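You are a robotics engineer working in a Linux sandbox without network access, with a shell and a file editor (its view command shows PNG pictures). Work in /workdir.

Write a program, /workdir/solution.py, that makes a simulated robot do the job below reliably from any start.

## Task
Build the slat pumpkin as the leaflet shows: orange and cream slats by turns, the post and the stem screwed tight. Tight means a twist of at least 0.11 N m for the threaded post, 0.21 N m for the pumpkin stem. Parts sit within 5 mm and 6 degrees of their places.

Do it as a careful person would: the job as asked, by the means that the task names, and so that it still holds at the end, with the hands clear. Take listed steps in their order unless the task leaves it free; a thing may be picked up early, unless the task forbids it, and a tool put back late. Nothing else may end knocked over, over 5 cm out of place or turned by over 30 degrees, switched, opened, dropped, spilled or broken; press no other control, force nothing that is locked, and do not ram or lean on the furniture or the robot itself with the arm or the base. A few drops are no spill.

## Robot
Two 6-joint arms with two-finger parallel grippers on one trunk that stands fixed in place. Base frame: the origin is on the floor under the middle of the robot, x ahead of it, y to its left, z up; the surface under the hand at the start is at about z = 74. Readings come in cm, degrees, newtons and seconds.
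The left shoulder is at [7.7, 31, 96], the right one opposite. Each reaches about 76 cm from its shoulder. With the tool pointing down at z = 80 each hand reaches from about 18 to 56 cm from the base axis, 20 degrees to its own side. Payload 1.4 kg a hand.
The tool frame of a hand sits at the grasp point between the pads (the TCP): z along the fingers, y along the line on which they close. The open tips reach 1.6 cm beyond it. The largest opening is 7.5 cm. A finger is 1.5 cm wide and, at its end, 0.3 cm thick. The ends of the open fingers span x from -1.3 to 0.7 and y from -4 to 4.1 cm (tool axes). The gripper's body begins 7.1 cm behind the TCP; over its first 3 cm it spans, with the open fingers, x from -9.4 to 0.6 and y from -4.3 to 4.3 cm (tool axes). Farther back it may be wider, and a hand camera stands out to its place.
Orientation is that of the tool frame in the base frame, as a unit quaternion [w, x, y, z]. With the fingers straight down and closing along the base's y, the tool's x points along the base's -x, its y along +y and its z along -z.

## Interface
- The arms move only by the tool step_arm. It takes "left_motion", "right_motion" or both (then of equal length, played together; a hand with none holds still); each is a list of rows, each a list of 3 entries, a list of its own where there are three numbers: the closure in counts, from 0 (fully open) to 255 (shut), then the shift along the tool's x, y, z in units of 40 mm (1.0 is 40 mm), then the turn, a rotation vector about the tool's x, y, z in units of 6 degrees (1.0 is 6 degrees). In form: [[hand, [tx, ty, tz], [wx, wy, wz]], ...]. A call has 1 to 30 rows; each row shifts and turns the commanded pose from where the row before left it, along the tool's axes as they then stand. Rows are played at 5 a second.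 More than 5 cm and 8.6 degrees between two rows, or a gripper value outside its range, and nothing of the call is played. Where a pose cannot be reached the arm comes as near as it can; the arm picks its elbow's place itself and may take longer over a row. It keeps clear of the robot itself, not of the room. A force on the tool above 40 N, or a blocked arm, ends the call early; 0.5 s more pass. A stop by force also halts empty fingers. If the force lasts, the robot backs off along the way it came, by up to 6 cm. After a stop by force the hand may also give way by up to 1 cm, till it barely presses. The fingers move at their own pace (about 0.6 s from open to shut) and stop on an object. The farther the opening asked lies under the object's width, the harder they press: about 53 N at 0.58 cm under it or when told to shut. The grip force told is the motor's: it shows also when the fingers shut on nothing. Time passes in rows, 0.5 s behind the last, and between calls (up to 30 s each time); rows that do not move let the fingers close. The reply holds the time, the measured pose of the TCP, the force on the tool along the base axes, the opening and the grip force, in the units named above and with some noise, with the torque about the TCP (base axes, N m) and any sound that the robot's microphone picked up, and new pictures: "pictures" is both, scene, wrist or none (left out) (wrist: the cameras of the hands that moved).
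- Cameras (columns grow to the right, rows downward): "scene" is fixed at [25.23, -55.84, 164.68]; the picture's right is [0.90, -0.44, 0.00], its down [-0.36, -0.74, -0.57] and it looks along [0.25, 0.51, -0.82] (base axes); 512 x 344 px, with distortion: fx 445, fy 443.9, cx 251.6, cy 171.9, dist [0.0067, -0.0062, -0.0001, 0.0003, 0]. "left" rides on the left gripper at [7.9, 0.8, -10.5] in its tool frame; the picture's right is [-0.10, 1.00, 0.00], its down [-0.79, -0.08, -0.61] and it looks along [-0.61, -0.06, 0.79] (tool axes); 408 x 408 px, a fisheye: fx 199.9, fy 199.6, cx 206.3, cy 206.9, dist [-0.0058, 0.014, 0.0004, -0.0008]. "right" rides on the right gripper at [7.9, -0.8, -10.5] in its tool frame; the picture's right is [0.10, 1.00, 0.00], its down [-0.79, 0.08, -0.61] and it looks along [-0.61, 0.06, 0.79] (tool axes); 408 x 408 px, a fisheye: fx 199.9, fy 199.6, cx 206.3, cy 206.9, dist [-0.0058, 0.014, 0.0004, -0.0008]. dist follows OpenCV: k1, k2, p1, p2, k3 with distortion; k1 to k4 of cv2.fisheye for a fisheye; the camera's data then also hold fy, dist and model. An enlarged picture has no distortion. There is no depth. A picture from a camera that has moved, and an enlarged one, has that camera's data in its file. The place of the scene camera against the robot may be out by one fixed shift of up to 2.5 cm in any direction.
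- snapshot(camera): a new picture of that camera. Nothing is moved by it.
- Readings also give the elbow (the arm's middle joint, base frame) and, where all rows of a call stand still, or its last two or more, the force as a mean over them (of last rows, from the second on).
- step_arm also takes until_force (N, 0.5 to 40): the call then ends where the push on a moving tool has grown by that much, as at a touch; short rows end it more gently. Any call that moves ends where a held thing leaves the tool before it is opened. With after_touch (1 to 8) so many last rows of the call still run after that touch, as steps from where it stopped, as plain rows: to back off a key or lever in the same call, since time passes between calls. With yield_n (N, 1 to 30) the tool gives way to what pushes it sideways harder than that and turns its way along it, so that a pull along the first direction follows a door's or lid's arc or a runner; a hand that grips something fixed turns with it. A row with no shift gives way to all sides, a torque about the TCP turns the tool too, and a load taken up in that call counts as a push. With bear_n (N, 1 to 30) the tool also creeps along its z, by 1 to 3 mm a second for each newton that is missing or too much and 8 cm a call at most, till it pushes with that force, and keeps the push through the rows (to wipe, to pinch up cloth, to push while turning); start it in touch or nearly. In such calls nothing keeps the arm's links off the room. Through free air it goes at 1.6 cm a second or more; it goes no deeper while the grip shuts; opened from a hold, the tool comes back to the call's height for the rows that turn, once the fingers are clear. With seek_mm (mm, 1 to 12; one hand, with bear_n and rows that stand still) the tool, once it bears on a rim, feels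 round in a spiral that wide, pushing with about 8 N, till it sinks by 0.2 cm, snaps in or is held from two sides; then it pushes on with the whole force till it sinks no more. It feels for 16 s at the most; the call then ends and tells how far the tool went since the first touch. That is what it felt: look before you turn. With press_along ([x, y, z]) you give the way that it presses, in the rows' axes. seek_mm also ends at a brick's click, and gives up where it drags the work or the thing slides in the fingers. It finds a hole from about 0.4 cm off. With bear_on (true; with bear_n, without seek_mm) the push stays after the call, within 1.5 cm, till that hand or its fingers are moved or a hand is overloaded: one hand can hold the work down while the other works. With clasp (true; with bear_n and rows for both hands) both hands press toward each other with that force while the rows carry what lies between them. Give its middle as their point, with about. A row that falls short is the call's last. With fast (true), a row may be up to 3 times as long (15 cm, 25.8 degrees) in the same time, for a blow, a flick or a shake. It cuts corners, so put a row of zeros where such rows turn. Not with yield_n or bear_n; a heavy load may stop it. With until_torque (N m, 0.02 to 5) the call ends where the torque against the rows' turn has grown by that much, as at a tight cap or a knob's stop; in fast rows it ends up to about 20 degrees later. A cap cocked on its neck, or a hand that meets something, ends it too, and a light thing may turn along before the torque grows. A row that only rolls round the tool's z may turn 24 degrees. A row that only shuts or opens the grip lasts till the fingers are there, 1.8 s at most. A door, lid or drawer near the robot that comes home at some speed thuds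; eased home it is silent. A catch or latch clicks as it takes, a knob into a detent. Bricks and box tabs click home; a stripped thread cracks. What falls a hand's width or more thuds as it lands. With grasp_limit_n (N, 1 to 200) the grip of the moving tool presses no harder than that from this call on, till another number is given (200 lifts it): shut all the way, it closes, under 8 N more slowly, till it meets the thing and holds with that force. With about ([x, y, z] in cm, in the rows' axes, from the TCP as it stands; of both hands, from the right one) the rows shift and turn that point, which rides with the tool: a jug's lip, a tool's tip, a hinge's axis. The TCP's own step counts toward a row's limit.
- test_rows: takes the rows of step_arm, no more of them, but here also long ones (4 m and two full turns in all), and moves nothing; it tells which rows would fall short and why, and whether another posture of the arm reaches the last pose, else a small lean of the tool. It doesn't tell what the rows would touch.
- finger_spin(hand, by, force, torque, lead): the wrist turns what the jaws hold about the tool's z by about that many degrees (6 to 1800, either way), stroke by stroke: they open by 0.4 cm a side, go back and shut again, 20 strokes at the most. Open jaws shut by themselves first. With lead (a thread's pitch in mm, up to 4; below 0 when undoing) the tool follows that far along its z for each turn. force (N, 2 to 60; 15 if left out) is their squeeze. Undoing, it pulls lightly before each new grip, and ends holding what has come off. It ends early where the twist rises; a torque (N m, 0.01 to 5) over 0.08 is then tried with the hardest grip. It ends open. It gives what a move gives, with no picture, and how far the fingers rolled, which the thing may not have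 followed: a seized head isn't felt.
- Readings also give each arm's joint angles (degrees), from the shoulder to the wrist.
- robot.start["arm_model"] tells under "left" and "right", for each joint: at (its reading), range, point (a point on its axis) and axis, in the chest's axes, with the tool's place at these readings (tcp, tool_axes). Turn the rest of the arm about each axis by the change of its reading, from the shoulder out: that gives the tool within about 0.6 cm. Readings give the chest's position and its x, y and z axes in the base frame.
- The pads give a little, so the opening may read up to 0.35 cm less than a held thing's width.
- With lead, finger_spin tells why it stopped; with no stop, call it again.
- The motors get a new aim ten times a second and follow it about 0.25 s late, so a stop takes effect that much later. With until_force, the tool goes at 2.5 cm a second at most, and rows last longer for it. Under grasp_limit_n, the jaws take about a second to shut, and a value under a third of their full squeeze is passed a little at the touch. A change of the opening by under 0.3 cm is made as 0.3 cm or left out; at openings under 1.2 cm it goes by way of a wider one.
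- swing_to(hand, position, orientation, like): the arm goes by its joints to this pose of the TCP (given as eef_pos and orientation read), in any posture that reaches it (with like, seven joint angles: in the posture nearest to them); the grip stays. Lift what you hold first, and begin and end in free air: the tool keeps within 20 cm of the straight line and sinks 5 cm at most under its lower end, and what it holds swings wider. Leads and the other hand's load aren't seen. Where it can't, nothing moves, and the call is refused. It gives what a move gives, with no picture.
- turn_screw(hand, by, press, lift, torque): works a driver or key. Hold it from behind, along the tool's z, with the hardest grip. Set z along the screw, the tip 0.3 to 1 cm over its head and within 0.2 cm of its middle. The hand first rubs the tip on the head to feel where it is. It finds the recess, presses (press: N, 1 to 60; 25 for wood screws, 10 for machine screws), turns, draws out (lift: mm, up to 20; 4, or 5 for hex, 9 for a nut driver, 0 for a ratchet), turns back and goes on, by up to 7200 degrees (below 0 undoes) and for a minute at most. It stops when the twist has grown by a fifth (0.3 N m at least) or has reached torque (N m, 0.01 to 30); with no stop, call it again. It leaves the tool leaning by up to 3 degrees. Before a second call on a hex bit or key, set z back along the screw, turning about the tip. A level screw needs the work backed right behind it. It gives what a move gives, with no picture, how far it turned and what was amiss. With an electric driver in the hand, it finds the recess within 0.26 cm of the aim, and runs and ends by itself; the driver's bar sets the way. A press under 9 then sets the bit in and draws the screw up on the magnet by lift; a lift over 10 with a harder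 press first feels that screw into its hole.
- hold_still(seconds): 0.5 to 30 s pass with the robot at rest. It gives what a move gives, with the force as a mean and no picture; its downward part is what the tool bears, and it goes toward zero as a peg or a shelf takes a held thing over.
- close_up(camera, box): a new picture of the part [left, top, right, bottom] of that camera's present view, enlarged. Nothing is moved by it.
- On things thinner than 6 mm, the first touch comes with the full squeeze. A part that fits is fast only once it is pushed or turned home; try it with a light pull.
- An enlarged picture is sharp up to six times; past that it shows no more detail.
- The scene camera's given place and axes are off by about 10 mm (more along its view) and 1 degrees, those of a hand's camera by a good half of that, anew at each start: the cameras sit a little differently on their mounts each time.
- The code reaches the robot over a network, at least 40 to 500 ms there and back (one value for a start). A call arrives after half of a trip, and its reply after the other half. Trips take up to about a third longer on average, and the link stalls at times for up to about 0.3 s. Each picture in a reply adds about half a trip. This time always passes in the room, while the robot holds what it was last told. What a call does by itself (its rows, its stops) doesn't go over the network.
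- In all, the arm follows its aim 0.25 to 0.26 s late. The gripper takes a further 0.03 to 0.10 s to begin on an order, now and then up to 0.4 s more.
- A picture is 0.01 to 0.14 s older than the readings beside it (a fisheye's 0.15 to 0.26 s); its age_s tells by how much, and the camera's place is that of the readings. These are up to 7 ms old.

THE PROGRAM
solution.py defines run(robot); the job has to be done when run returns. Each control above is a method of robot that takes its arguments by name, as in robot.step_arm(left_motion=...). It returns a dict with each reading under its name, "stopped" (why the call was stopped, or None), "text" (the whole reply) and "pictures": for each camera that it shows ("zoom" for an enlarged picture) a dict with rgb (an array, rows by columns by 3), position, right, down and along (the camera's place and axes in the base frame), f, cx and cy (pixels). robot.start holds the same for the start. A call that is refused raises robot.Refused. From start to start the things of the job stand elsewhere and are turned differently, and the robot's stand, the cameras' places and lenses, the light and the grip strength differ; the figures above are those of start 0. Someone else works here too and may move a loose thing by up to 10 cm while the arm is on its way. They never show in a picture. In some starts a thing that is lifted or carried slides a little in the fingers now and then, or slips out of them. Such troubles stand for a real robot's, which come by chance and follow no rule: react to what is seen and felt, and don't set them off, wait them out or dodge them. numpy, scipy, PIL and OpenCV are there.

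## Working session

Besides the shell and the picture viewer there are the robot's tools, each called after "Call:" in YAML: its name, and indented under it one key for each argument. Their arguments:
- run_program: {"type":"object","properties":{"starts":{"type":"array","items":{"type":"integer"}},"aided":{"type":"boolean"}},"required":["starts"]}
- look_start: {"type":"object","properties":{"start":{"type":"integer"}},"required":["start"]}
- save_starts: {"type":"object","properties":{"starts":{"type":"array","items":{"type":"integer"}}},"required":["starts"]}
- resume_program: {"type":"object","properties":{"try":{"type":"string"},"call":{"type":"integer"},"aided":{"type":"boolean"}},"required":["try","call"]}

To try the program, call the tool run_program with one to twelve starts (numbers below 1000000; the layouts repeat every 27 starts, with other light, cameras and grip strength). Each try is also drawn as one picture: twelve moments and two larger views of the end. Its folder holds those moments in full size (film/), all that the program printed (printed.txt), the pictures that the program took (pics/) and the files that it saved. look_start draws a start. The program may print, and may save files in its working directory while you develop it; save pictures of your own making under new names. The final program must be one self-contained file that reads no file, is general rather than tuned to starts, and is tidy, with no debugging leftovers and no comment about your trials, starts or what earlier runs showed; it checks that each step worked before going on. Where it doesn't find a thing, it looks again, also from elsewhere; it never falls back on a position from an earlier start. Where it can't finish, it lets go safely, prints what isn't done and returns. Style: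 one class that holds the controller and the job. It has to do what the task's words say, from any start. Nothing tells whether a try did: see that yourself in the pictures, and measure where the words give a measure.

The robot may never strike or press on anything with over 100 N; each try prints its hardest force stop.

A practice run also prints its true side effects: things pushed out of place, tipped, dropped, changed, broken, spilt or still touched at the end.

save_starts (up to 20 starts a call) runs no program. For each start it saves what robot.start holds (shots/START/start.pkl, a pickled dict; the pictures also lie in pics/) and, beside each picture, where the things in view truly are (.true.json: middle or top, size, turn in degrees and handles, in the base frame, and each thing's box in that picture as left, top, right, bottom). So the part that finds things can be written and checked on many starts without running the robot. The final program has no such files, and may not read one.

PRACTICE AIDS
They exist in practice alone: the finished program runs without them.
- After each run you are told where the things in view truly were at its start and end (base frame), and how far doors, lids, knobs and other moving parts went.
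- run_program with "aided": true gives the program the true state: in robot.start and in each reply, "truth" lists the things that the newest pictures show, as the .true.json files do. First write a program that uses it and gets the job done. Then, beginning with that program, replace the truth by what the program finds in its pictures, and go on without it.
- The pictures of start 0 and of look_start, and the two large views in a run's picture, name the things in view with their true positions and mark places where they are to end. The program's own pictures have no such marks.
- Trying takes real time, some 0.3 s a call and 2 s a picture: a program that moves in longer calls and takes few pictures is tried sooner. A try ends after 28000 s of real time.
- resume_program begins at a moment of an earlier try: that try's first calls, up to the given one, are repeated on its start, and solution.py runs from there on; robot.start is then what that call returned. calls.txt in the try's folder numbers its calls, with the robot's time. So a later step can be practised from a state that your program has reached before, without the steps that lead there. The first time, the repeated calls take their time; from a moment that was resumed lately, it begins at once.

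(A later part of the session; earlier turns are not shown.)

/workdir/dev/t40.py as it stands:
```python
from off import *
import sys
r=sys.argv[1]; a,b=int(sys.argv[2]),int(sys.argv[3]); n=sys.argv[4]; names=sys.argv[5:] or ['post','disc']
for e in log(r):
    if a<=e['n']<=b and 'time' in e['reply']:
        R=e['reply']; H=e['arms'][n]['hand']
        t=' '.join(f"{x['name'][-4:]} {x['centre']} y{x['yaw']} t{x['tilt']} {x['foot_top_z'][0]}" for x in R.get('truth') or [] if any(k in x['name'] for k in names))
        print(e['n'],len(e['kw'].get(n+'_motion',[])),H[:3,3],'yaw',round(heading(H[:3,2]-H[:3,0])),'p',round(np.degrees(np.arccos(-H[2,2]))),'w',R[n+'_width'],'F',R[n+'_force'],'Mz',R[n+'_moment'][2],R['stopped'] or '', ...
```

```bash
cd /workdir/dev && python3 t40.py 031_start12 669 711 left cap | cut -c1-150; python3 t40.py 031_start12 669 711 right cap | cut -c1-150 | awk '$2>0'
```

```text
669 0 [26.14 37.85 99.22] yaw 0 p 15 w 1.9 F [1.3, 0.0, 0.9] Mz 0.07   cap [63.2, -3.1, 75.1] y117.0 t0 74.0
671 0 [26.13 37.84 99.21] yaw 0 p 15 w 1.9 F [1.7, -0.4, 1.4] Mz 0.07   cap [63.2, -3.1, 75.1] y117.0 t0 74.0
672 0 [26.1  37.84 99.2 ] yaw 0 p 15 w 1.9 F [2.3, 0.1, 1.0] Mz 0.03   cap [63.3, -3.1, 75.1] y117.0 t0 74.0
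673 0 [26.1  37.84 99.19] yaw 0 p 15 w 1.9 F [0.7, -0.1, 1.6] Mz 0.07   cap [61.9, -3.9, 75.1] y108.0 t0 74.0
674 0 [26.09 37.84 99.19] yaw 0 p 15 w 1.9 F [1.1, -0.8, 1.9] Mz 0.05   cap [61.9, -3.9, 75.1] y108.0 t0 74.0
675 0 [26.1  37.85 99.18] yaw 0 p 15 w 1.9 F [0.8, 0.3, 0.6] Mz 0.07   cap [61.9, -3.9, 75.1] y108.0 t0 74.0
676 0 [26.09 37.85 99.17] yaw 0 p 15 w 1.9 F [1.8, -0.1, 1.2] Mz 0.03   cap [61.9, -3.9, 75.1] y108.0 t0 74.0
679 0 [26.08 37.87 99.16] yaw 0 p 15 w 1.9 F [2.2, 0.9, 1.0] Mz 0.03   cap [61.9, -3.9, 75.1] y108.0 t0 74.0
680 0 [26.08 37.87 99.16] yaw 0 p 15 w 1.9 F [0.8, 0.7, 1.4] Mz 0.02   cap [61.9, -3.9, 75.1] y108.0 t0 74.0
682 0 [26.07 37.86 99.15] yaw 0 p 15 w 1.9 F [1.8, 0.0, 0.7] Mz 0.02   cap [61.9, -3.9, 75.1] y108.0 t0 74.0
683 0 [26.07 37.86 99.15] yaw 0 p 15 w 1.9 F [2.1, 0.2, 0.6] Mz 0.07   cap [61.9, -3.8, 75.1] y108.0 t0 74.0
684 0 [26.05 37.85 99.13] yaw 0 p 15 w 1.9 F [1.6, 0.4, 0.8] Mz 0.06   cap [62.2, -3.8, 75.1] y104.0 t0 74.0
685 0 [26.05 37.85 99.13] yaw 0 p 15 w 1.9 F [1.8, -0.6, 0.6] Mz 0.04   cap [62.2, -3.8, 75.1] y104.0 t0 74.0
686 0 [26.05 37.86 99.13] yaw 0 p 15 w 1.9 F [0.9, -0.8, 0.5] Mz 0.06   cap [62.2, -3.8, 75.1] y104.0 t0 74.0
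687 0 [26.04 37.86 99.13] yaw 0 p 15 w 1.9 F [1.8, -0.2, 0.5] Mz 0.04   cap [62.2, -3.8, 75.1] y104.0 t0 74.0
690 0 [26.04 37.86 99.13] yaw 0 p 15 w 1.9 F [1.6, -0.4, 1.0] Mz 0.03   cap [62.2, -3.8, 75.1] y104.0 t0 74.0
691 0 [26.04 37.86 99.12] yaw 0 p 15 w 1.9 F [0.4, 0.4, 1.3] Mz 0.04   cap [62.2, -3.8, 75.1] y104.0 t0 74.0
693 0 [26.04 37.85 99.12] yaw 0 p 15 w 1.9 F [1.5, 0.8, 0.5] Mz 0.05   cap [62.2, -3.8, 75.1] y104.0 t0 74.0
694 0 [26.03 37.85 99.11] yaw 0 p 15 w 1.9 F [1.0, -0.6, 0.9] Mz 0.08   cap [62.2, -3.8, 75.1] y104.0 t0 74.0
695 0 [26.05 37.85 99.1 ] yaw 0 p 15 w 1.9 F [1.3, 0.9, 0.5] Mz 0.06   cap [59.7, -5.0, 75.1] y102.0 t0 74.0
696 0 [26.05 37.85 99.1 ] yaw 0 p 15 w 1.9 F [2.0, -0.3, 0.9] Mz 0.04   cap [59.7, -5.0, 75.1] y102.0 t0 74.0
697 0 [26.05 37.85 99.1 ] yaw 0 p 15 w 1.9 F [1.1, -0.3, -0.1] Mz 0.03   cap [59.7, -5.0, 75.1] y102.0 t0 74.0
698 0 [26.05 37.85 99.1 ] yaw 0 p 15 w 1.9 F [0.8, -0.3, 1.1] Mz 0.02   cap [59.7, -5.0, 75.1] y102.0 t0 74.0
701 0 [26.04 37.87 99.1 ] yaw 0 p 15 w 1.9 F [0.4, -0.1, 0.6] Mz 0.06   cap [59.7, -5.0, 75.1] y102.0 t0 74.0
702 0 [26.04 37.86 99.1 ] yaw 0 p 15 w 1.9 F [1.4, -0.1, 0.3] Mz 0.06   cap [59.7, -5.0, 75.1] y102.0 t0 74.0
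704 0 [26.04 37.86 99.11] yaw 0 p 15 w 1.9 F [1.8, -0.3, 0.0] Mz 0.0   cap [59.7, -5.0, 75.1] y102.0 t0 74.0
705 0 [26.03 37.86 99.1 ] yaw 0 p 15 w 1.9 F [1.1, 0.0, 0.8] Mz 0.06   cap [59.7, -5.0, 75.1] y102.0 t0 74.0
706 0 [26.03 37.86 99.1 ] yaw 0 p 15 w 1.9 F [0.9, 0.0, -0.3] Mz 0.06   cap [57.2, -6.1, 76.1] y104.0 t24 73.4
707 0 [26.03 37.86 99.1 ] yaw 0 p 15 w 1.9 F [0.8, -0.9, 0.8] Mz 0.0   cap [57.8, -6.0, 75.1] y108.0 t0 74.0
708 0 [26.03 37.86 99.1 ] yaw 0 p 15 w 1.9 F [1.7, 0.0, 0.0] Mz 0.05   cap [57.8, -6.0, 75.1] y108.0 t0 74.0
709 0 [26.03 37.86 99.1 ] yaw 0 p 15 w 1.9 F [0.9, -0.6, 0.1] Mz 0.05   cap [57.8, -6.0, 75.1] y108.0 t0 74.0
669 10 [59.57 -5.27 82.81] yaw 25 p 40 w 1.9 F [-3.5, -1.7, 1.1] Mz 0.03   cap [63.2, -3.1, 75.1] y117.0 t0 74.0
671 6 [62.12 -3.69 79.39] yaw 25 p 40 w 1.9 F [-9.9, -4.5, 0.9] Mz 0.01   cap [63.2, -3.1, 75.1] y117.0 t0 74.0
672 10 [62.26 -3.67 77.72] yaw 25 p 41 w 1.9 F [-2.5, -0.8, 2.9] Mz -0.07   cap [63.3, -3.1, 75.1] y117.0 t0 74.0
673 13 [56.26 -6.53 76.25] yaw 25 p 39 w 1.9 F [4.4, 1.9, -2.1] Mz 0.06   cap [61.9, -3.9, 75.1] y108.0 t0 74.0
674 4 [56.15 -6.71 79.76] yaw 26 p 39 w 1.9 F [0.4, 0.1, -2.6] Mz -0.05   cap [61.9, -3.9, 75.1] y108.0 t0 74.0
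675 9 [56.2  -7.04 98.99] yaw 26 p 38 w 1.9 F [-11.1, -4.9, -5.4] Mz -0.04   cap [61.9, -3.9, 75.1] y108.0 t0 74.0
676 6 [ 47.41 -11.82 102.65] yaw 25 p 24 w 1.9 F [4.4, 2.2, 1.5] Mz 0.0   cap [61.9, -3.9, 75.1] y108.0 t0 74.0
679 4 [56.59 -6.98 99.59] yaw 25 p 37 w 1.9 F [-5.7, -2.7, -2.1] Mz 0.05   cap [61.9, -3.9, 75.1] y108.0 t0 74.0
680 10 [58.39 -6.12 82.63] yaw 25 p 36 w 1.9 F [-1.0, -0.4, 0.6] Mz 0.03   cap [61.9, -3.9, 75.1] y108.0 t0 74.0
682 6 [60.93 -4.73 79.37] yaw 25 p 36 w 1.9 F [-5.9, -3.1, 0.0] Mz 0.04   cap [61.9, -3.9, 75.1] y108.0 t0 74.0
683 10 [61.2  -4.51 77.77] yaw 25 p 37 w 1.9 F [-5.5, -2.9, 2.1] Mz -0.01   cap [61.9, -3.8, 75.1] y108.0 t0 74.0
684 13 [55.34 -7.19 76.45] yaw 25 p 35 w 1.9 F [8.1, 3.3, -2.2] Mz 0.05   cap [62.2, -3.8, 75.1] y104.0 t0 74.0
685 4 [55.3  -6.99 80.19] yaw 25 p 35 w 1.9 F [-3.7, -1.5, -2.7] Mz 0.0   cap [62.2, -3.8, 75.1] y104.0 t0 74.0
686 9 [55.44 -7.04 99.11] yaw 25 p 35 w 1.9 F [-5.0, -1.9, -2.3] Mz 0.02   cap [62.2, -3.8, 75.1] y104.0 t0 74.0
687 6 [ 46.16 -12.13 102.86] yaw 25 p 24 w 1.9 F [1.7, 1.0, 0.2] Mz -0.05   cap [62.2, -3.8, 75.1] y104.0 t0 74.0
690 5 [56.77 -6.96 99.28] yaw 24 p 36 w 1.9 F [-6.9, -3.7, -2.6] Mz 0.1   cap [62.2, -3.8, 75.1] y104.0 t0 74.0
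691 11 [58.71 -5.83 82.85] yaw 25 p 36 w 1.9 F [0.8, 1.3, 1.5] Mz -0.02   cap [62.2, -3.8, 75.1] y104.0 t0 74.0
693 6 [61.37 -4.69 79.44] yaw 24 p 36 w 1.9 F [1.8, 1.0, -0.1] Mz 0.03   cap [62.2, -3.8, 75.1] y104.0 t0 74.0
694 10 [61.51 -4.25 77.72] yaw 25 p 37 w 1.9 F [-11.8, -4.3, 4.1] Mz -0.05   cap [62.2, -3.8, 75.1] y104.0 t0 74.0
695 13 [56.67 -6.64 77.67] yaw 25 p 39 w 1.9 F [4.6, 1.7, -0.8] Mz 0.08   cap [59.7, -5.0, 75.1] y102.0 t0 74.0
696 4 [56.55 -6.58 81.16] yaw 25 p 38 w 1.9 F [2.4, 0.4, -2.7] Mz 0.0   cap [59.7, -5.0, 75.1] y102.0 t0 74.0
697 9 [56.6  -6.74 98.98] yaw 25 p 38 w 1.9 F [-7.4, -3.9, -4.3] Mz 0.07   cap [59.7, -5.0, 75.1] y102.0 t0 74.0
698 6 [ 46.3  -12.2  102.43] yaw 25 p 25 w 1.9 F [3.9, 2.5, 1.5] Mz -0.02   cap [59.7, -5.0, 75.1] y102.0 t0 74.0
701 3 [53.55 -8.49 99.3 ] yaw 24 p 30 w 1.9 F [-10.9, -5.9, -4.2] Mz 0.04   cap [59.7, -5.0, 75.1] y102.0 t0 74.0
702 10 [56.17 -7.08 82.89] yaw 25 p 30 w 1.9 F [0.9, 0.2, 1.8] Mz -0.05   cap [59.7, -5.0, 75.1] y102.0 t0 74.0
704 6 [58.95 -5.84 79.47] yaw 25 p 30 w 1.9 F [-6.4, -3.9, 0.3] Mz 0.01   cap [59.7, -5.0, 75.1] y102.0 t0 74.0
705 10 [59.32 -5.45 77.79] yaw 25 p 31 w 1.9 F [-5.8, -2.0, 3.5] Mz 0.01   cap [59.7, -5.0, 75.1] y102.0 t0 74.0
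706 12 [54.47 -7.81 77.67] yaw 25 p 33 w 1.9 F [5.0, 1.9, 1.6] Mz 0.02   cap [57.2, -6.1, 76.1] y104.0 t24 73.4
707 4 [54.53 -7.63 81.1 ] yaw 25 p 32 w 1.9 F [-0.9, -0.2, -1.4] Mz 0.05   cap [57.8, -6.0, 75.1] y108.0 t0 74.0
708 10 [54.76 -7.67 98.9 ] yaw 25 p 32 w 1.9 F [-4.4, -1.7, -1.5] Mz 0.01   cap [57.8, -6.0, 75.1] y108.0 t0 74.0
709 7 [ 44.13 -13.31 102.78] yaw 25 p 25 w 1.9 F [4.6, 1.4, 1.6] Mz -0.02   cap [57.8, -6.0, 75.1] y108.0 t0 74.0
```

```bash
cd /workdir/dev; wc -l *.py | tail -80; cat a_head.py
```

```text
   261 d_parts.py
    24 e1.py
    15 e10.py
    21 e11.py
    18 e12.py
    29 e13.py
    32 e14.py
    15 e15.py
    11 e16.py
    19 e17.py
    17 e18.py
    16 e19.py
    25 e2.py
     9 e20.py
    21 e21.py
     6 e22.py
     6 e23.py
     3 e24.py
    10 e25.py
    32 e3.py
    45 e4.py
    36 e5.py
    55 e6.py
    16 e7.py
    15 e8.py
    13 e9.py
   162 e_slats.py
    34 f_job.py
    41 off.py
  1437 sol.py
    14 t1.py
     8 t10.py
    25 t11.py
    30 t12.py
    11 t13.py
     7 t14.py
    14 t15.py
    11 t16.py
    11 t17.py
    21 t18.py
    13 t19.py
    18 t2.py
    23 t20.py
    16 t21.py
    32 t22.py
    19 t23.py
    32 t24.py
    23 t25.py
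    16 t26.py
    17 t27.py
    12 t28.py
     6 t29.py
    33 t3.py
    12 t30.py
    19 t31.py
    58 t4.py
     8 t40.py
    23 t41.py
     5 t42.py
    19 t43.py
    23 t44.py
    11 t45.py
    20 t46.py
    18 t47.py
    28 t48.py
    21 t49.py
    16 t5.py
    27 t50.py
    26 t51.py
    34 t52.py
    33 t53.py
    15 t54.py
    19 t55.py
    23 t6.py
     7 t7.py
    17 t8.py
    11 t9.py
    60 vis.py
   100 z_dev.py
  4609 total
"""Builds the slat pumpkin: disc, post, five orange slats, five cream slats, leaf cap, stem.

Lengths are in cm and angles in degrees. Poses are 4 x 4 matrices in the base frame.
"""
from types import SimpleNamespace

import cv2
import numpy as np
from scipy.optimize import least_squares
from scipy.spatial.transform import Rotation

# The arms.
JOINTS = [0, 1, 3, 4, 5, 6]                                 # the real ones among the seven readings
FRICTION = np.array([0.27, 0.8, 0.65, 0.65, 0.66, 0.45])    # how far a moving joint trails its aim
STIFFNESS = np.array([1.4, 1.4, 1.4, 0.175, 0.175, 0.175])  # N m for a degree between aim and motor
SLACK = np.array([0.16, 0.07, 0.02, 0.02, 0.06, 0.05])      # how far a link trails its motor
WRIST_FOLD = 105.0                                          # both wrist bends together; then the hand meets the forearm
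FINGER_END = (0.68, 0.16, 1.58)                             # tool x, y beyond the pad, z
FINGER_HULL = [(x, y, z) for z, back, thick in ((1.7, -1.3, 0.4), (-7.0, -5.0, 2.2))
               for x in (back, 0.75) for y in (0.0, thick)]
CAMERA_PLACE = (7.92, 0.75, -10.46)                         # on the left hand; the right is mirrored
UP = np.array([0.0, 0.0, 1.0])

# The kit.
TABLE, TABLE_END = 74.0, 75.0                               # its height, and the x at which the leaflet stands
DISC_TOP = 76.4
DISC_RADIUS = 7.4
SLOT_INNER, SLOT_OUTER, SLOT_WIDTH = 2.38, 5.02, 0.64
POST_RADIUS, POST_LENGTH, STUD_RADIUS = 0.95, 13.0, 0.4
LOWER_STUD, UPPER_STUD = 1.2, 2.3                           # how far they stand out of the disc and the post
STUD_TIP = POST_LENGTH + UPPER_STUD
RACK_TOP, RACK_PITCH = 76.0, 4.1
SLAT_CORNERS = [                                            # from the disc's axis and top, without the tab
    (1.12, 0.0), (6.32, 0.0), (7.32, 0.55), (8.17, 1.55), (8.82, 3.1), (9.22, 4.9), (9.32, 6.5), (9.17, 8.3),
    (8.72, 9.7), (8.12, 10.8), (7.32, 11.7), (6.42, 12.3), (5.52, 12.55), (4.62, 12.45), (3.72, 12.1),
    (3.02, 11.6), (1.9, 11.6), (1.9, 12.4), (1.57, 12.8), (1.12, 12.8)]
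TAB_CORNER = np.array([4.85, 0.0, -1.3])                    # the outer end of the tab's underside
CAP_RADIUS, CAP_HEIGHT, CAP_HOLLOW, CAP_HOLE = 2.7, 2.2, 1.0, 0.45
LEAF_CORNERS = [(2.6, -0.6), (3.35, -1.45), (4.65, -1.6), (6.1, -0.8), (7.1, 0.0),
                (6.1, 0.8), (4.65, 1.6), (3.35, 1.45), (2.6, 0.6)]
STEM_PROFILE = [(1.5, 0.0), (1.5, 1.45), (1.3, 2.6), (1.3, 4.1), (1.42, 4.6), (1.22, 4.8)]

# The way of working.
WORK_SPOT, WORK_YAW = np.array([32.0, 0.0, DISC_TOP]), 18.0  # here the two hands reach all ten slots
LEFT_FIRST = [5, 6, 7, 1, 0, 9, 8, 2, 3, 4]                 # the slots, by how well the left hand reaches them
PECKS = [(0, 0)] * 3 + [(0.24, yaw) for yaw in (0, 180, 60, 240, 120, 300)]  # how far and which way from a stud
SLAT_GRIP, SLAT_PITCH = np.array([5.8, 0.0, 10.2]), 23.0    # where the fingers take a slat, and their lean
HIGH = 99.0                                                 # a height at which a hand may cross the table
CLEAR = 93.0                                                # a height above all that stands on the table


def turn(vector):
    """The rotation matrix of a rotation vector."""
    return cv2.Rodrigues(np.radians(np.asarray(vector, float)))[0]


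def turn_vector(rotation):
    return np.degrees(Rotation.from_matrix(rotation[:3, :3]).as_rotvec())


def frame(place=(0, 0, 0), rotation=None):
    pose = np.eye(4)
    pose[:3, 3] = place
    if rotation is not None:
        pose[:3, :3] = rotation
    return pose


def upright(place, yaw=0.0):
    return frame(place, turn([0, 0, yaw]))


def tool_pose(place, yaw, pitch):
    """Fingers down, leaning forward by pitch, with the camera looking along the heading yaw."""
    return frame(place, turn([0, 0, yaw]) @ turn([0, -pitch, 0]) @ np.diag([-1.0, 1.0, -1.0]))


def inverse(pose):
    return frame(-pose[:3, :3].T @ pose[:3, 3], pose[:3, :3].T)


def carry(pose, points):
    return np.asarray(points, float) @ pose[:3, :3].T + pose[:3, 3]


def shifted(pose, shift):
    return frame(pose[:3, 3] + shift, pose[:3, :3])


def turned(pose, vector, pivot):
    """The pose turned about a point; both are given in the base frame."""
    rotation = turn(vector)
    return frame(pivot + rotation @ (pose[:3, 3] - pivot), rotation @ pose[:3, :3])


def nudged(pose, step):
    """The pose after a small shift and turn along its own axes."""
    return pose @ frame(step[:3], turn(step[3:]))


def gap(pose, goal):
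    """The shift and the turn that lead from one pose to another, along the base axes."""
    return np.r_[goal[:3, 3] - pose[:3, 3], turn_vector(goal[:3, :3] @ pose[:3, :3].T)]


def heading(vector):
    return np.degrees(np.arctan2(vector[1], vector[0]))


def outward(yaw):
    return np.array([np.cos(np.radians(yaw)), np.sin(np.radians(yaw)), 0.0])


def wrap(angle, period=360.0):
    return (angle + period / 2) % period - period / 2


def length(vector):
    return float(np.linalg.norm(vector))


def circle(middle, radius, count=16):
    return np.asarray(middle, float) + radius * np.array([outward(a) for a in np.arange(count) * 360 / count])


def tool_at(arm, angles, jacobian=False):
    """Forward kinematics; on request also the tool's motion for a degree of each joint."""
    rotation, shift, axes, points = np.eye(3), np.zeros(3), [], []
    for axis, point, change in zip(arm.axes, arm.points, angles - arm.rest):
        axes.append(rotation @ axis)
        points.append(rotation @ point + shift)
        rotation = rotation @ turn(axis * change)
        shift = points[-1] - rotation @ point
    pose = frame(shift, rotation) @ arm.rest_pose
    if not jacobian:
        return pose
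    axes = np.array(axes)
    return pose, np.vstack([np.radians(np.cross(axes, pose[:3, 3] - np.array(points))).T, axes.T])


def angles_for(arm, goal, near):
    """Inverse kinematics; None where the pose is out of the arm's reach."""
    angles = np.array(near, float)
    for _ in range(40):
        pose, jacobian = tool_at(arm, angles, True)
        miss = gap(pose, goal)
        if np.abs(miss).max() < 1e-3:
            return angles
        step = np.linalg.solve(jacobian.T @ jacobian + 1e-4 * np.eye(6), jacobian.T @ miss)
        angles += step * min(1.0, 20 / np.abs(step).max())
        angles[2] = max(angles[2], 14.0)
    return None


def droop(arm, angles):
    """How far the hand's weight bends the two wrist joints past their motors."""
    pose, jacobian = tool_at(arm, angles, True)
    lever = pose[:3, :3] @ [-3.9, 0.0, -12.0]
    sinking = -(np.degrees(jacobian[2]) + np.cross(jacobian[3:].T, lever)[:, 2])
    torque = 0.12 * sinking
    return np.array([0, 0, 0, 0.43, 0, 0]) * torque + np.array([0, 0, 0, 0.25, 0.16, 0]) * np.tanh(torque / 0.1)


def make_view(picture, pose=None):
    """A picture with its lens and the pose of its camera."""
    if pose is None:
        axes = np.array([picture['right'], picture['down'], picture['along']], float).T
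        pose = frame(picture['position'], Rotation.from_matrix(axes).as_matrix())
    rgb = np.asarray(picture['rgb'], np.float32)
    return SimpleNamespace(
        rgb=rgb, hidden=np.zeros(rgb.shape[:2], np.uint8), pose=pose, model=picture.get('model'),
        focal=np.array([picture['f'], picture.get('fy', picture['f'])], float),
        centre=np.array([picture['cx'], picture['cy']], float),
        bend=np.array(picture.get('dist', [0, 0, 0, 0]), float))


def project(view, points):
    local = (np.asarray(points, float) - view.pose[:3, 3]) @ view.pose[:3, :3]
    k = view.bend
    if view.model == 'fisheye':
        aside = np.hypot(local[..., :1], local[..., 1:2]) + 1e-9
        angle = np.arctan2(aside, local[..., 2:])
        a = angle ** 2
        flat = local[..., :2] / aside * angle * (1 + a * (k[0] + a * (k[1] + a * (k[2] + a * k[3]))))
    else:
        flat = local[..., :2] / np.maximum(local[..., 2:], 1e-3)
        a = np.minimum((flat ** 2).sum(-1, keepdims=True), 2.0)
        flat = flat * (1 + a * (k[0] + a * k[1]))
    return flat * view.focal + view.centre


def in_picture(view, pixels, margin=2):
    height, width = view.rgb.shape[:2]
    inside = ((pixels >= margin) & (pixels <= [width - 1 - margin, height - 1 - margin])).all(-1)
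    if view.model == 'fisheye':
        inside &= np.linalg.norm(pixels - view.centre, axis=-1) < 1.08 * view.focal[0]
    return inside


def sample(image, pixels):
    flat = pixels.reshape(-1, 2).astype(np.float32)
    padded = np.vstack([flat, np.zeros((-len(flat) % 1024, 2), np.float32)]).reshape(-1, 1024, 2)
    values = cv2.remap(image, padded[..., 0], padded[..., 1], cv2.INTER_LINEAR, borderMode=cv2.BORDER_REPLICATE)
    return values.reshape((-1,) + image.shape[2:])[:len(flat)].reshape(pixels.shape[:-1] + image.shape[2:])


def level_grid(middle, half, step):
    """A square of points on a level plane, x along the rows and y along the columns."""
    marks = np.arange(-round(half / step), round(half / step) + 1) * step
    x, y = np.meshgrid(marks, marks, indexing='ij')
    return np.asarray(middle, float) + np.stack([x, y, 0 * x], -1)


def slot_pattern(yaw, step, scale):
    grid = level_grid([0, 0, 0], 6.0, step) / scale
    radius = np.hypot(grid[..., 0], grid[..., 1])
    off = np.radians(wrap(np.degrees(np.arctan2(grid[..., 1], grid[..., 0])) - yaw, 36))
    along, across = radius * np.cos(off), np.abs(radius * np.sin(off))
    slots = (along > SLOT_INNER) & (along < SLOT_OUTER) & (across < SLOT_WIDTH / 2 + 0.03)
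    slots = cv2.GaussianBlur(slots.astype(np.float32), (0, 0), 0.12 / step)
    face = (radius > 1.2) & (radius < 5.9)
    return ((slots - slots[face].mean()) * face).astype(np.float32)


def find_slots(view, middle, half, step=0.12):
    """Searches a level square for the disc's ten dark slots. Gives a score and the disc's pose."""
    grid = level_grid(middle, half + 6.0, step)
    pixels = project(view, grid)
    grey = sample(view.rgb.mean(-1), pixels)
    kernel = cv2.getStructuringElement(cv2.MORPH_ELLIPSE, (int(1.4 / step) | 1,) * 2)
    dark = np.clip(1 - (grey + 3) / (cv2.morphologyEx(grey, cv2.MORPH_CLOSE, kernel) + 3), 0, 0.6)
    dark = (dark * in_picture(view, pixels)).astype(np.float32)
    best, eye = (-1.0, None), view.pose[:3, 3]
    for scale in (0.93, 1.0, 1.07):
        for yaw in np.arange(0.0, 36.0, 3.0):
            pattern = slot_pattern(yaw, step, scale)
            match = cv2.matchTemplate(dark, pattern, cv2.TM_CCORR) / np.maximum(pattern, 0).sum()
            row, column = np.unravel_index(match.argmax(), match.shape)
            if match[row, column] > best[0]:
                place = grid[row + len(pattern) // 2, column + len(pattern) // 2]
                best = float(match[row, column]), upright(eye + (place - eye) / scale, yaw)
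    return best


def solid(rings, spacing=0.45):
    """The edges of a solid, given as level rings of corners that run counter-clockwise, from the bottom up.

    There is a row for each point on the edges, with its place, the way along the edge and the
    normals of the two faces that meet there.
    """
    rings = np.array(rings, float)
    sides, rises = np.roll(rings, -1, 1) - rings, rings[1:] - rings[:-1]
    walls = np.cross(sides[:-1], rises)
    walls /= np.linalg.norm(walls, axis=2, keepdims=True)
    faces = np.concatenate([0 * rings[:1] - UP, walls, 0 * rings[:1] + UP])
    rows = []

    def edge(start, span, first, second):
        count = max(1, round(length(span) / spacing))
        rows.extend([start + span * (k + 0.5) / count, span / length(span), first, second] for k in range(count))

    for level, corner in np.ndindex(rings.shape[:2]):
        edge(rings[level, corner], sides[level, corner], faces[level, corner], faces[level + 1, corner])
        if level < len(walls):
            edge(rings[level, corner], rises[level, corner], walls[level, corner], walls[level, corner - 1])
    return np.array(rows)


def prism(corners, low, high, spacing=0.45):
    return solid([[(x, y, z) for x, y in corners] for z in (low, high)], spacing)


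def rod(profile, sides=24, spacing=0.45):
    """The edges of a turned part, from its radius at each height."""
    return solid([circle([0, 0, z], radius, sides) for radius, z in profile], spacing)


def moved_edges(pose, edges):
    edges = edges @ pose[:3, :3].T
    edges[:, 0] += pose[:3, 3]
    return edges


def creases(edges):
    """These edges, made to count whenever they are in view and not only when they lie on the outline."""
    edges = edges.copy()
    edges[:, 2], edges[:, 3] = UP, -UP
    return edges


def slot_edges(slots):
    """The rims of these slots of the disc, in the form that prism gives."""
    rows = []
    for slot in slots:
        rims = [([along, side * SLOT_WIDTH / 2, 0], [0, side, 0])
                for along in np.linspace(SLOT_INNER + 0.25, SLOT_OUTER - 0.25, 7) for side in (1, -1)]
        rims += [([along, across, 0], [side, 0, 0])
                 for across in (-0.13, 0.0, 0.13) for along, side in ((SLOT_INNER, -1), (SLOT_OUTER, 1))]
        rows += [np.array([point, np.cross(way, UP), UP + 0.01 * np.array(way), -UP]) @ turn([0, 0, 36 * slot]).T
                 for point, way in rims]
    return np.array(rows)


def on_outline(edges, eye):
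    """Which points of the edges lie on the thing's outline, seen from eye (in the thing's frame)."""
    rays = eye[..., None, :] - edges[:, 0]
    return (rays * edges[:, 2]).sum(-1) * (rays * edges[:, 3]).sum(-1) < 0


def tints(view):
    """Brightness, red against blue and green against both, on a scale that the light does not change."""
    red, green, blue = np.moveaxis(np.log(view.rgb + 14), -1, 0)
    return np.dstack([(red + green + blue) / 3, 1.2 * (red - blue), 2.0 * green - red - blue])


def cover(view, points):
    """Notes that the picture shows nothing but some other thing within the hull of these points."""
    local = (points - view.pose[:3, 3]) @ view.pose[:3, 2]
    pixels = project(view, points[local > 0.5])
    if len(pixels) > 2:
        hull = cv2.convexHull(np.round(np.clip(pixels, -5000, 5000)).astype(np.int32))
        cv2.fillConvexPoly(view.hidden, hull, 1)
        cv2.polylines(view.hidden, [hull], True, 1, 5)


def in_sight(view, pixels, margin=3):
    columns, rows = np.moveaxis(np.clip(np.round(pixels), 0, np.array(view.hidden.shape[::-1]) - 1).astype(int), -1, 0)
    return in_picture(view, pixels, margin) & (view.hidden[rows, columns] == 0)


def outline_scores(view, edges, poses, blur, even=False):
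    """For each pose, how well the thing's outline lies on edges of the picture (0 to 1).

    With even, the ends of a thing that stands upright in the picture count as much as its long sides.
    """
    poses = np.asarray(poses)
    scale = view.focal[0] / np.median(np.linalg.norm(poses[:, :3, 3] - view.pose[:3, 3], axis=1))
    sigma = max(0.8, blur * scale)
    smooth = cv2.GaussianBlur(tints(view), (0, 0), sigma) * sigma * 2.5
    slopes = [np.gradient(smooth, axis=axis) for axis in (1, 0)]
    scores = []
    for part in np.array_split(poses, 1 + len(poses) * len(edges) // 400000):
        eyes = np.einsum('mi,mij->mj', view.pose[:3, 3] - part[:, :3, 3], part[:, :3, :3])
        which, edge = np.nonzero(on_outline(edges, eyes))
        points, tangents = np.einsum('nij,nkj->kni', part[which, :3, :3], edges[edge, :2])
        points += part[which, :3, 3]
        pixels = project(view, points)
        along = (project(view, points + 0.01 * tangents) - pixels) * 100 / scale
        size = np.linalg.norm(along, axis=1) + 1e-9
        x, y = (along / size[:, None]).T[:, :, None]
        right, down = (sample(slope, pixels) for slope in slopes)
        step = np.linalg.norm(y * right - x * down, axis=1) - 1.5 * np.linalg.norm(x * right + y * down, axis=1)
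        step, seen, shares = np.tanh(np.maximum(step, 0) / 0.2), in_sight(view, pixels), []
        for weight in (size * x[:, 0] ** 4, size * y[:, 0] ** 4) if even else (size,):
            hits, total, whole = (np.bincount(which, weight * value, len(part)) for value in (seen * step, seen, 1))
            shares.append(hits / np.maximum(total, 0.35 * whole + 1e-9))
        scores.append(np.mean(shares, 0))
    return np.concatenate(scores)


def poses_about(pose, x=0.0, y=0.0, yaw=0.0, step=0.2, yaw_step=3.0):
    """Poses up to so far from this one along its own x and y and about its own z."""
    def marks(reach, step):
        return np.arange(-round(reach / step), round(reach / step) + 1) * step
    poses = np.array([pose @ upright([0, 0, 0], angle) for angle in marks(yaw, yaw_step)])
    shifts = np.array([[a, b, 0] for a in marks(x, step) for b in marks(y, step)]) @ pose[:3, :3].T
    poses = np.repeat(poses[None], len(shifts), 0)
    poses[:, :, :3, 3] += shifts[:, None]
    return poses.reshape(-1, 4, 4)


def trace_edges(view, image, points, normals, tangents, reach):
    """Finds the nearest step in the image beside each point of an outline.

    A grey image has to grow brighter along the normal; in a colour image any step counts.
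    Gives the pixels found, the outline's normals in the picture and the steps' heights.
    """
    pixels = project(view, points)
    along = project(view, points + 0.01 * tangents) - pixels
    along /= np.linalg.norm(along, axis=1, keepdims=True) + 1e-12
    across = np.c_[-along[:, 1], along[:, 0]]
    across *= np.where(((project(view, points + 0.01 * normals) - pixels) * across).sum(1) < 0, -1, 1)[:, None]
    marks = np.arange(-reach - 1, reach + 1.01, 0.5)
    spots = (pixels[:, None, None] + marks[None, :, None, None] * across[:, None, None]
             + np.array([-1.0, 0.0, 1.0])[None, None, :, None] * along[:, None, None])
    profile = sample(image, spots).mean(2)
    steps = profile[:, 2:] - profile[:, :-2]
    if steps.ndim == 3:
        steps = np.linalg.norm(steps, axis=2)
    marks = marks[1:-1]
    peak = np.clip((steps * np.exp(-0.5 * (marks / (1.2 * reach)) ** 2)).argmax(1), 1, len(marks) - 2)
    before, height, after = (steps[np.arange(len(peak)), peak + k] for k in (-1, 0, 1))
    offset = marks[peak] + 0.5 * np.clip(0.5 * (before - after) / np.minimum(before - 2 * height + after, -1e-6), -1, 1)
    return pixels + offset[:, None] * across, across, np.maximum(height, 0)


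def fit_outline(view, edges, guess, spread, reaches=(0.3, 0.2, 0.12, 0.12), pivot=(0, 0, 0), dark=False):
    """Fits a thing's pose to the edges in a picture.

    spread tells how far the pose may be from the guess, as a shift along and a turn about the
    thing's own axes at the pivot; dark, that the thing is darker than what lies around it. Gives
    the pose, the share of its outline that lies on an edge and the doubt left in each of the six ways.
    """
    spread, back = np.asarray(spread, float), frame(-np.asarray(pivot, float))
    guess, edges = guess @ frame(pivot), moved_edges(back, edges)
    image = cv2.GaussianBlur(view.rgb.mean(-1) if dark else view.rgb, (0, 0), 0.7)
    change, share, information = np.zeros(6), 0.0, np.zeros((6, 6))
    for reach in reaches:
        pose = nudged(guess, change)
        outline = edges[on_outline(edges, carry(inverse(pose), view.pose[:3, 3]))]
        outline = outline[in_sight(view, project(view, carry(pose, outline[:, 0])), 5)]
        if len(outline) < 8:
            return pose @ back, 0.0, spread
        points, placed = outline[:, 0], carry(pose, outline[:, 0])
        reach = max(2, round(reach * view.focal[0] / np.median(np.linalg.norm(placed - view.pose[:3, 3], axis=1))))
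        normals, tangents = (outline[:, 2] + outline[:, 3]) @ pose[:3, :3].T, outline[:, 1] @ pose[:3, :3].T
        found, across, height = trace_edges(view, image, placed, normals, tangents, reach)
        trust = np.clip(height / (np.percentile(height, 60 if dark else 40) + 1e-6), 0, 1) ** 2

        def misses(step):
            return ((project(view, carry(nudged(guess, step), points)) - found) * across).sum(1)

        for _ in range(4):
            miss = misses(change)
            jacobian = np.array([(misses(change + 1e-3 * e) - miss) / 1e-3 for e in np.eye(6)]).T
            weight = trust / (1 + (miss / max(0.5, reach / 4)) ** 2)
            information = jacobian.T @ (jacobian * weight[:, None]) + np.diag(spread ** -2)
            change = change - np.linalg.solve(information, jacobian.T @ (weight * miss) + change / spread ** 2)
        share = float(((np.abs(misses(change)) < max(1.0, reach / 4)) & (trust > 0.05)).mean())
    return nudged(guess, change) @ back, share, np.sqrt(np.diag(np.linalg.inv(information)))


def finger_ends(view):
    """The pixels of the two open fingers' ends in an enlarged picture, or None."""
    grey = cv2.GaussianBlur(view.rgb.mean(-1), (0, 0), 0.8)[:200]
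    grey = cv2.resize(grey, None, fx=4, fy=4, interpolation=cv2.INTER_CUBIC)
    ends = []
    for start in (0, grey.shape[1] // 2):
        half = grey[:, start:start + grey.shape[1] // 2]
        finger, ground = np.percentile(half[-80:], 5), np.median(half[:half.shape[0] // 2])
        if ground < 1.25 * finger:
            return None
        _, labels, stats, _ = cv2.connectedComponentsWithStats((half < (finger + ground) / 2).astype(np.uint8))
        rows, columns = np.nonzero(labels == 1 + stats[1:, cv2.CC_STAT_AREA].argmax())
        end = rows < rows.min() + 12
        if rows.min() == 0 or np.ptp(columns[end]) > 80:
            return None
        ends.append([(start + columns[end].mean() + 0.5) / 4 - 0.5, (rows.min() + 0.5) / 4 - 0.5])
    return np.array(ends)


SLAT_EDGES = moved_edges(frame(rotation=turn([90, 0, 0])), prism(SLAT_CORNERS, -0.3, 0.3, 0.6))
SLAT_FOOT_EDGES = prism([(1.12, -0.3), (1.3, -0.3), (1.3, 0.3), (1.12, 0.3)], 0, 12.8, 0.08)
SLAT_FOOT_EDGES = SLAT_FOOT_EDGES[(SLAT_FOOT_EDGES[:, 0, 2] < 0.9) & (SLAT_FOOT_EDGES[:, 0, 0] < 1.31)]
DISC_EDGES = rod([(DISC_RADIUS, TABLE - DISC_TOP), (DISC_RADIUS, -0.2)], 48, 1.0)
POST_EDGES = np.vstack([rod([(POST_RADIUS, 0), (POST_RADIUS, POST_LENGTH)]),
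                        rod([(STUD_RADIUS, POST_LENGTH), (STUD_RADIUS, POST_LENGTH + UPPER_STUD)])])
STEM_EDGES = moved_edges(upright([0, 0, 0], 22.5), rod(STEM_PROFILE, 8, 0.3))
CAP_EDGES = np.vstack([rod([(CAP_RADIUS, 0), (CAP_RADIUS, CAP_HEIGHT - 0.1), (CAP_RADIUS - 0.1, CAP_HEIGHT)], 40)] + [
    prism(np.array(LEAF_CORNERS) * side, CAP_HEIGHT - 0.42, CAP_HEIGHT - 0.1) for side in (1, -1)])
STUD_EDGES = np.vstack([rod([(POST_RADIUS, POST_LENGTH - 0.1), (POST_RADIUS, POST_LENGTH)]),
                        rod([(STUD_RADIUS, POST_LENGTH), (STUD_RADIUS, STUD_TIP - 0.1), (0.3, STUD_TIP)], 16, 0.15)])
SHOULDER_EDGES = np.vstack([moved_edges(upright([0, 0, 0], 36 * slot), SLAT_EDGES[SLAT_EDGES[:, 0, 2] > 11.0])
                            for slot in range(10)])
CAP_SEAT = frame([0, 0, POST_LENGTH - CAP_HOLLOW])

# The loose parts: their edges, and those that show before they are picked up; their tints against
# the table's, and points that show them; the turns in which they look different; the height at
# which they stand; the height of the grip, the fingers' opening for it and their width in it.
POST = SimpleNamespace(name='post', edges=POST_EDGES, shown=POST_EDGES[POST_EDGES[:, 0, 2] > 3.2],
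                       tint=(-0.15, 0.45, 0.07), probes=[(0, 0, 5), (0, 0, 8), (0, 0, 11)], turns=[0],
                       level=TABLE + 0.6, grip=12.7, opening=4.5, width=1.8, mouth=0.0)
CAP = SimpleNamespace(name='cap', edges=CAP_EDGES, shown=CAP_EDGES,
                      tint=(-0.35, 0.12, 0.67), probes=circle([0, 0, CAP_HEIGHT], 1.7, 5), turns=range(0, 180, 6),
                      level=TABLE, grip=2.2, opening=7.5, width=5.25, mouth=CAP_HOLLOW)
STEM = SimpleNamespace(name='stem', edges=STEM_EDGES, shown=STEM_EDGES,
                       tint=(-0.75, 0.34, -0.04), probes=[(0, 0, 1), (0, 0, 2.5), (0, 0, 4)], turns=[0, 15, 30],
                       level=TABLE, grip=3.9, opening=5.0, width=2.5, mouth=0.0)


def locate(view, part, middle, half):
    """Searches a square of the table for a standing part. Gives its pose, or None."""
    places = level_grid([middle[0], middle[1], part.level], half, 0.3).reshape(-1, 3)
    image = cv2.GaussianBlur(tints(view), (0, 0), 1.0)
    around = project(view, level_grid([middle[0], middle[1], TABLE], half + 8, 0.5).reshape(-1, 3))
    around = sample(image, around[in_sight(view, around)])
    if len(around) < 30:
        return None
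    table = np.median(around[around[:, 1] <= np.median(around[:, 1])], axis=0)
    pixels = project(view, places[:, None] + part.probes)
    likeness = np.exp(-0.5 * (((sample(image, pixels) - table - part.tint) / [0.4, 0.2, 0.2]) ** 2).sum(-1))
    likeness = (likeness * in_sight(view, pixels)).mean(1) * (places[:, 0] < TABLE_END)
    likely = np.argsort(-likeness)[:12000 // len(part.turns)]
    likely = likely[likeness[likely] > 0.3]
    if not len(likely):
        return None
    poses = np.array([upright(place, yaw) for place in places[likely] for yaw in part.turns])
    scores = outline_scores(view, part.shown, poses, 0.13) * np.repeat(likeness[likely], len(part.turns)) ** 0.3
    pose, share, _ = fit_outline(view, part.shown, poses[scores.argmax()], [0.5, 0.5, 0.2, 0.4, 0.4, 6])
    return pose if share > 0.5 and outline_scores(view, part.shown, [pose], 0.13)[0] > 0.5 else None


def slat_redness(view, pose):
    """Tells orange from cream, by the narrow faces along the slat's top."""
    pixels = project(view, carry(pose, [[x, 0, z] for x, z in SLAT_CORNERS[10:]]))
    return float(np.median(sample(tints(view), pixels)[:, 1]))


def closure_for(width):
    return int(round(np.clip(255 * (1 - width / 7.5), 0, 255)))
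```

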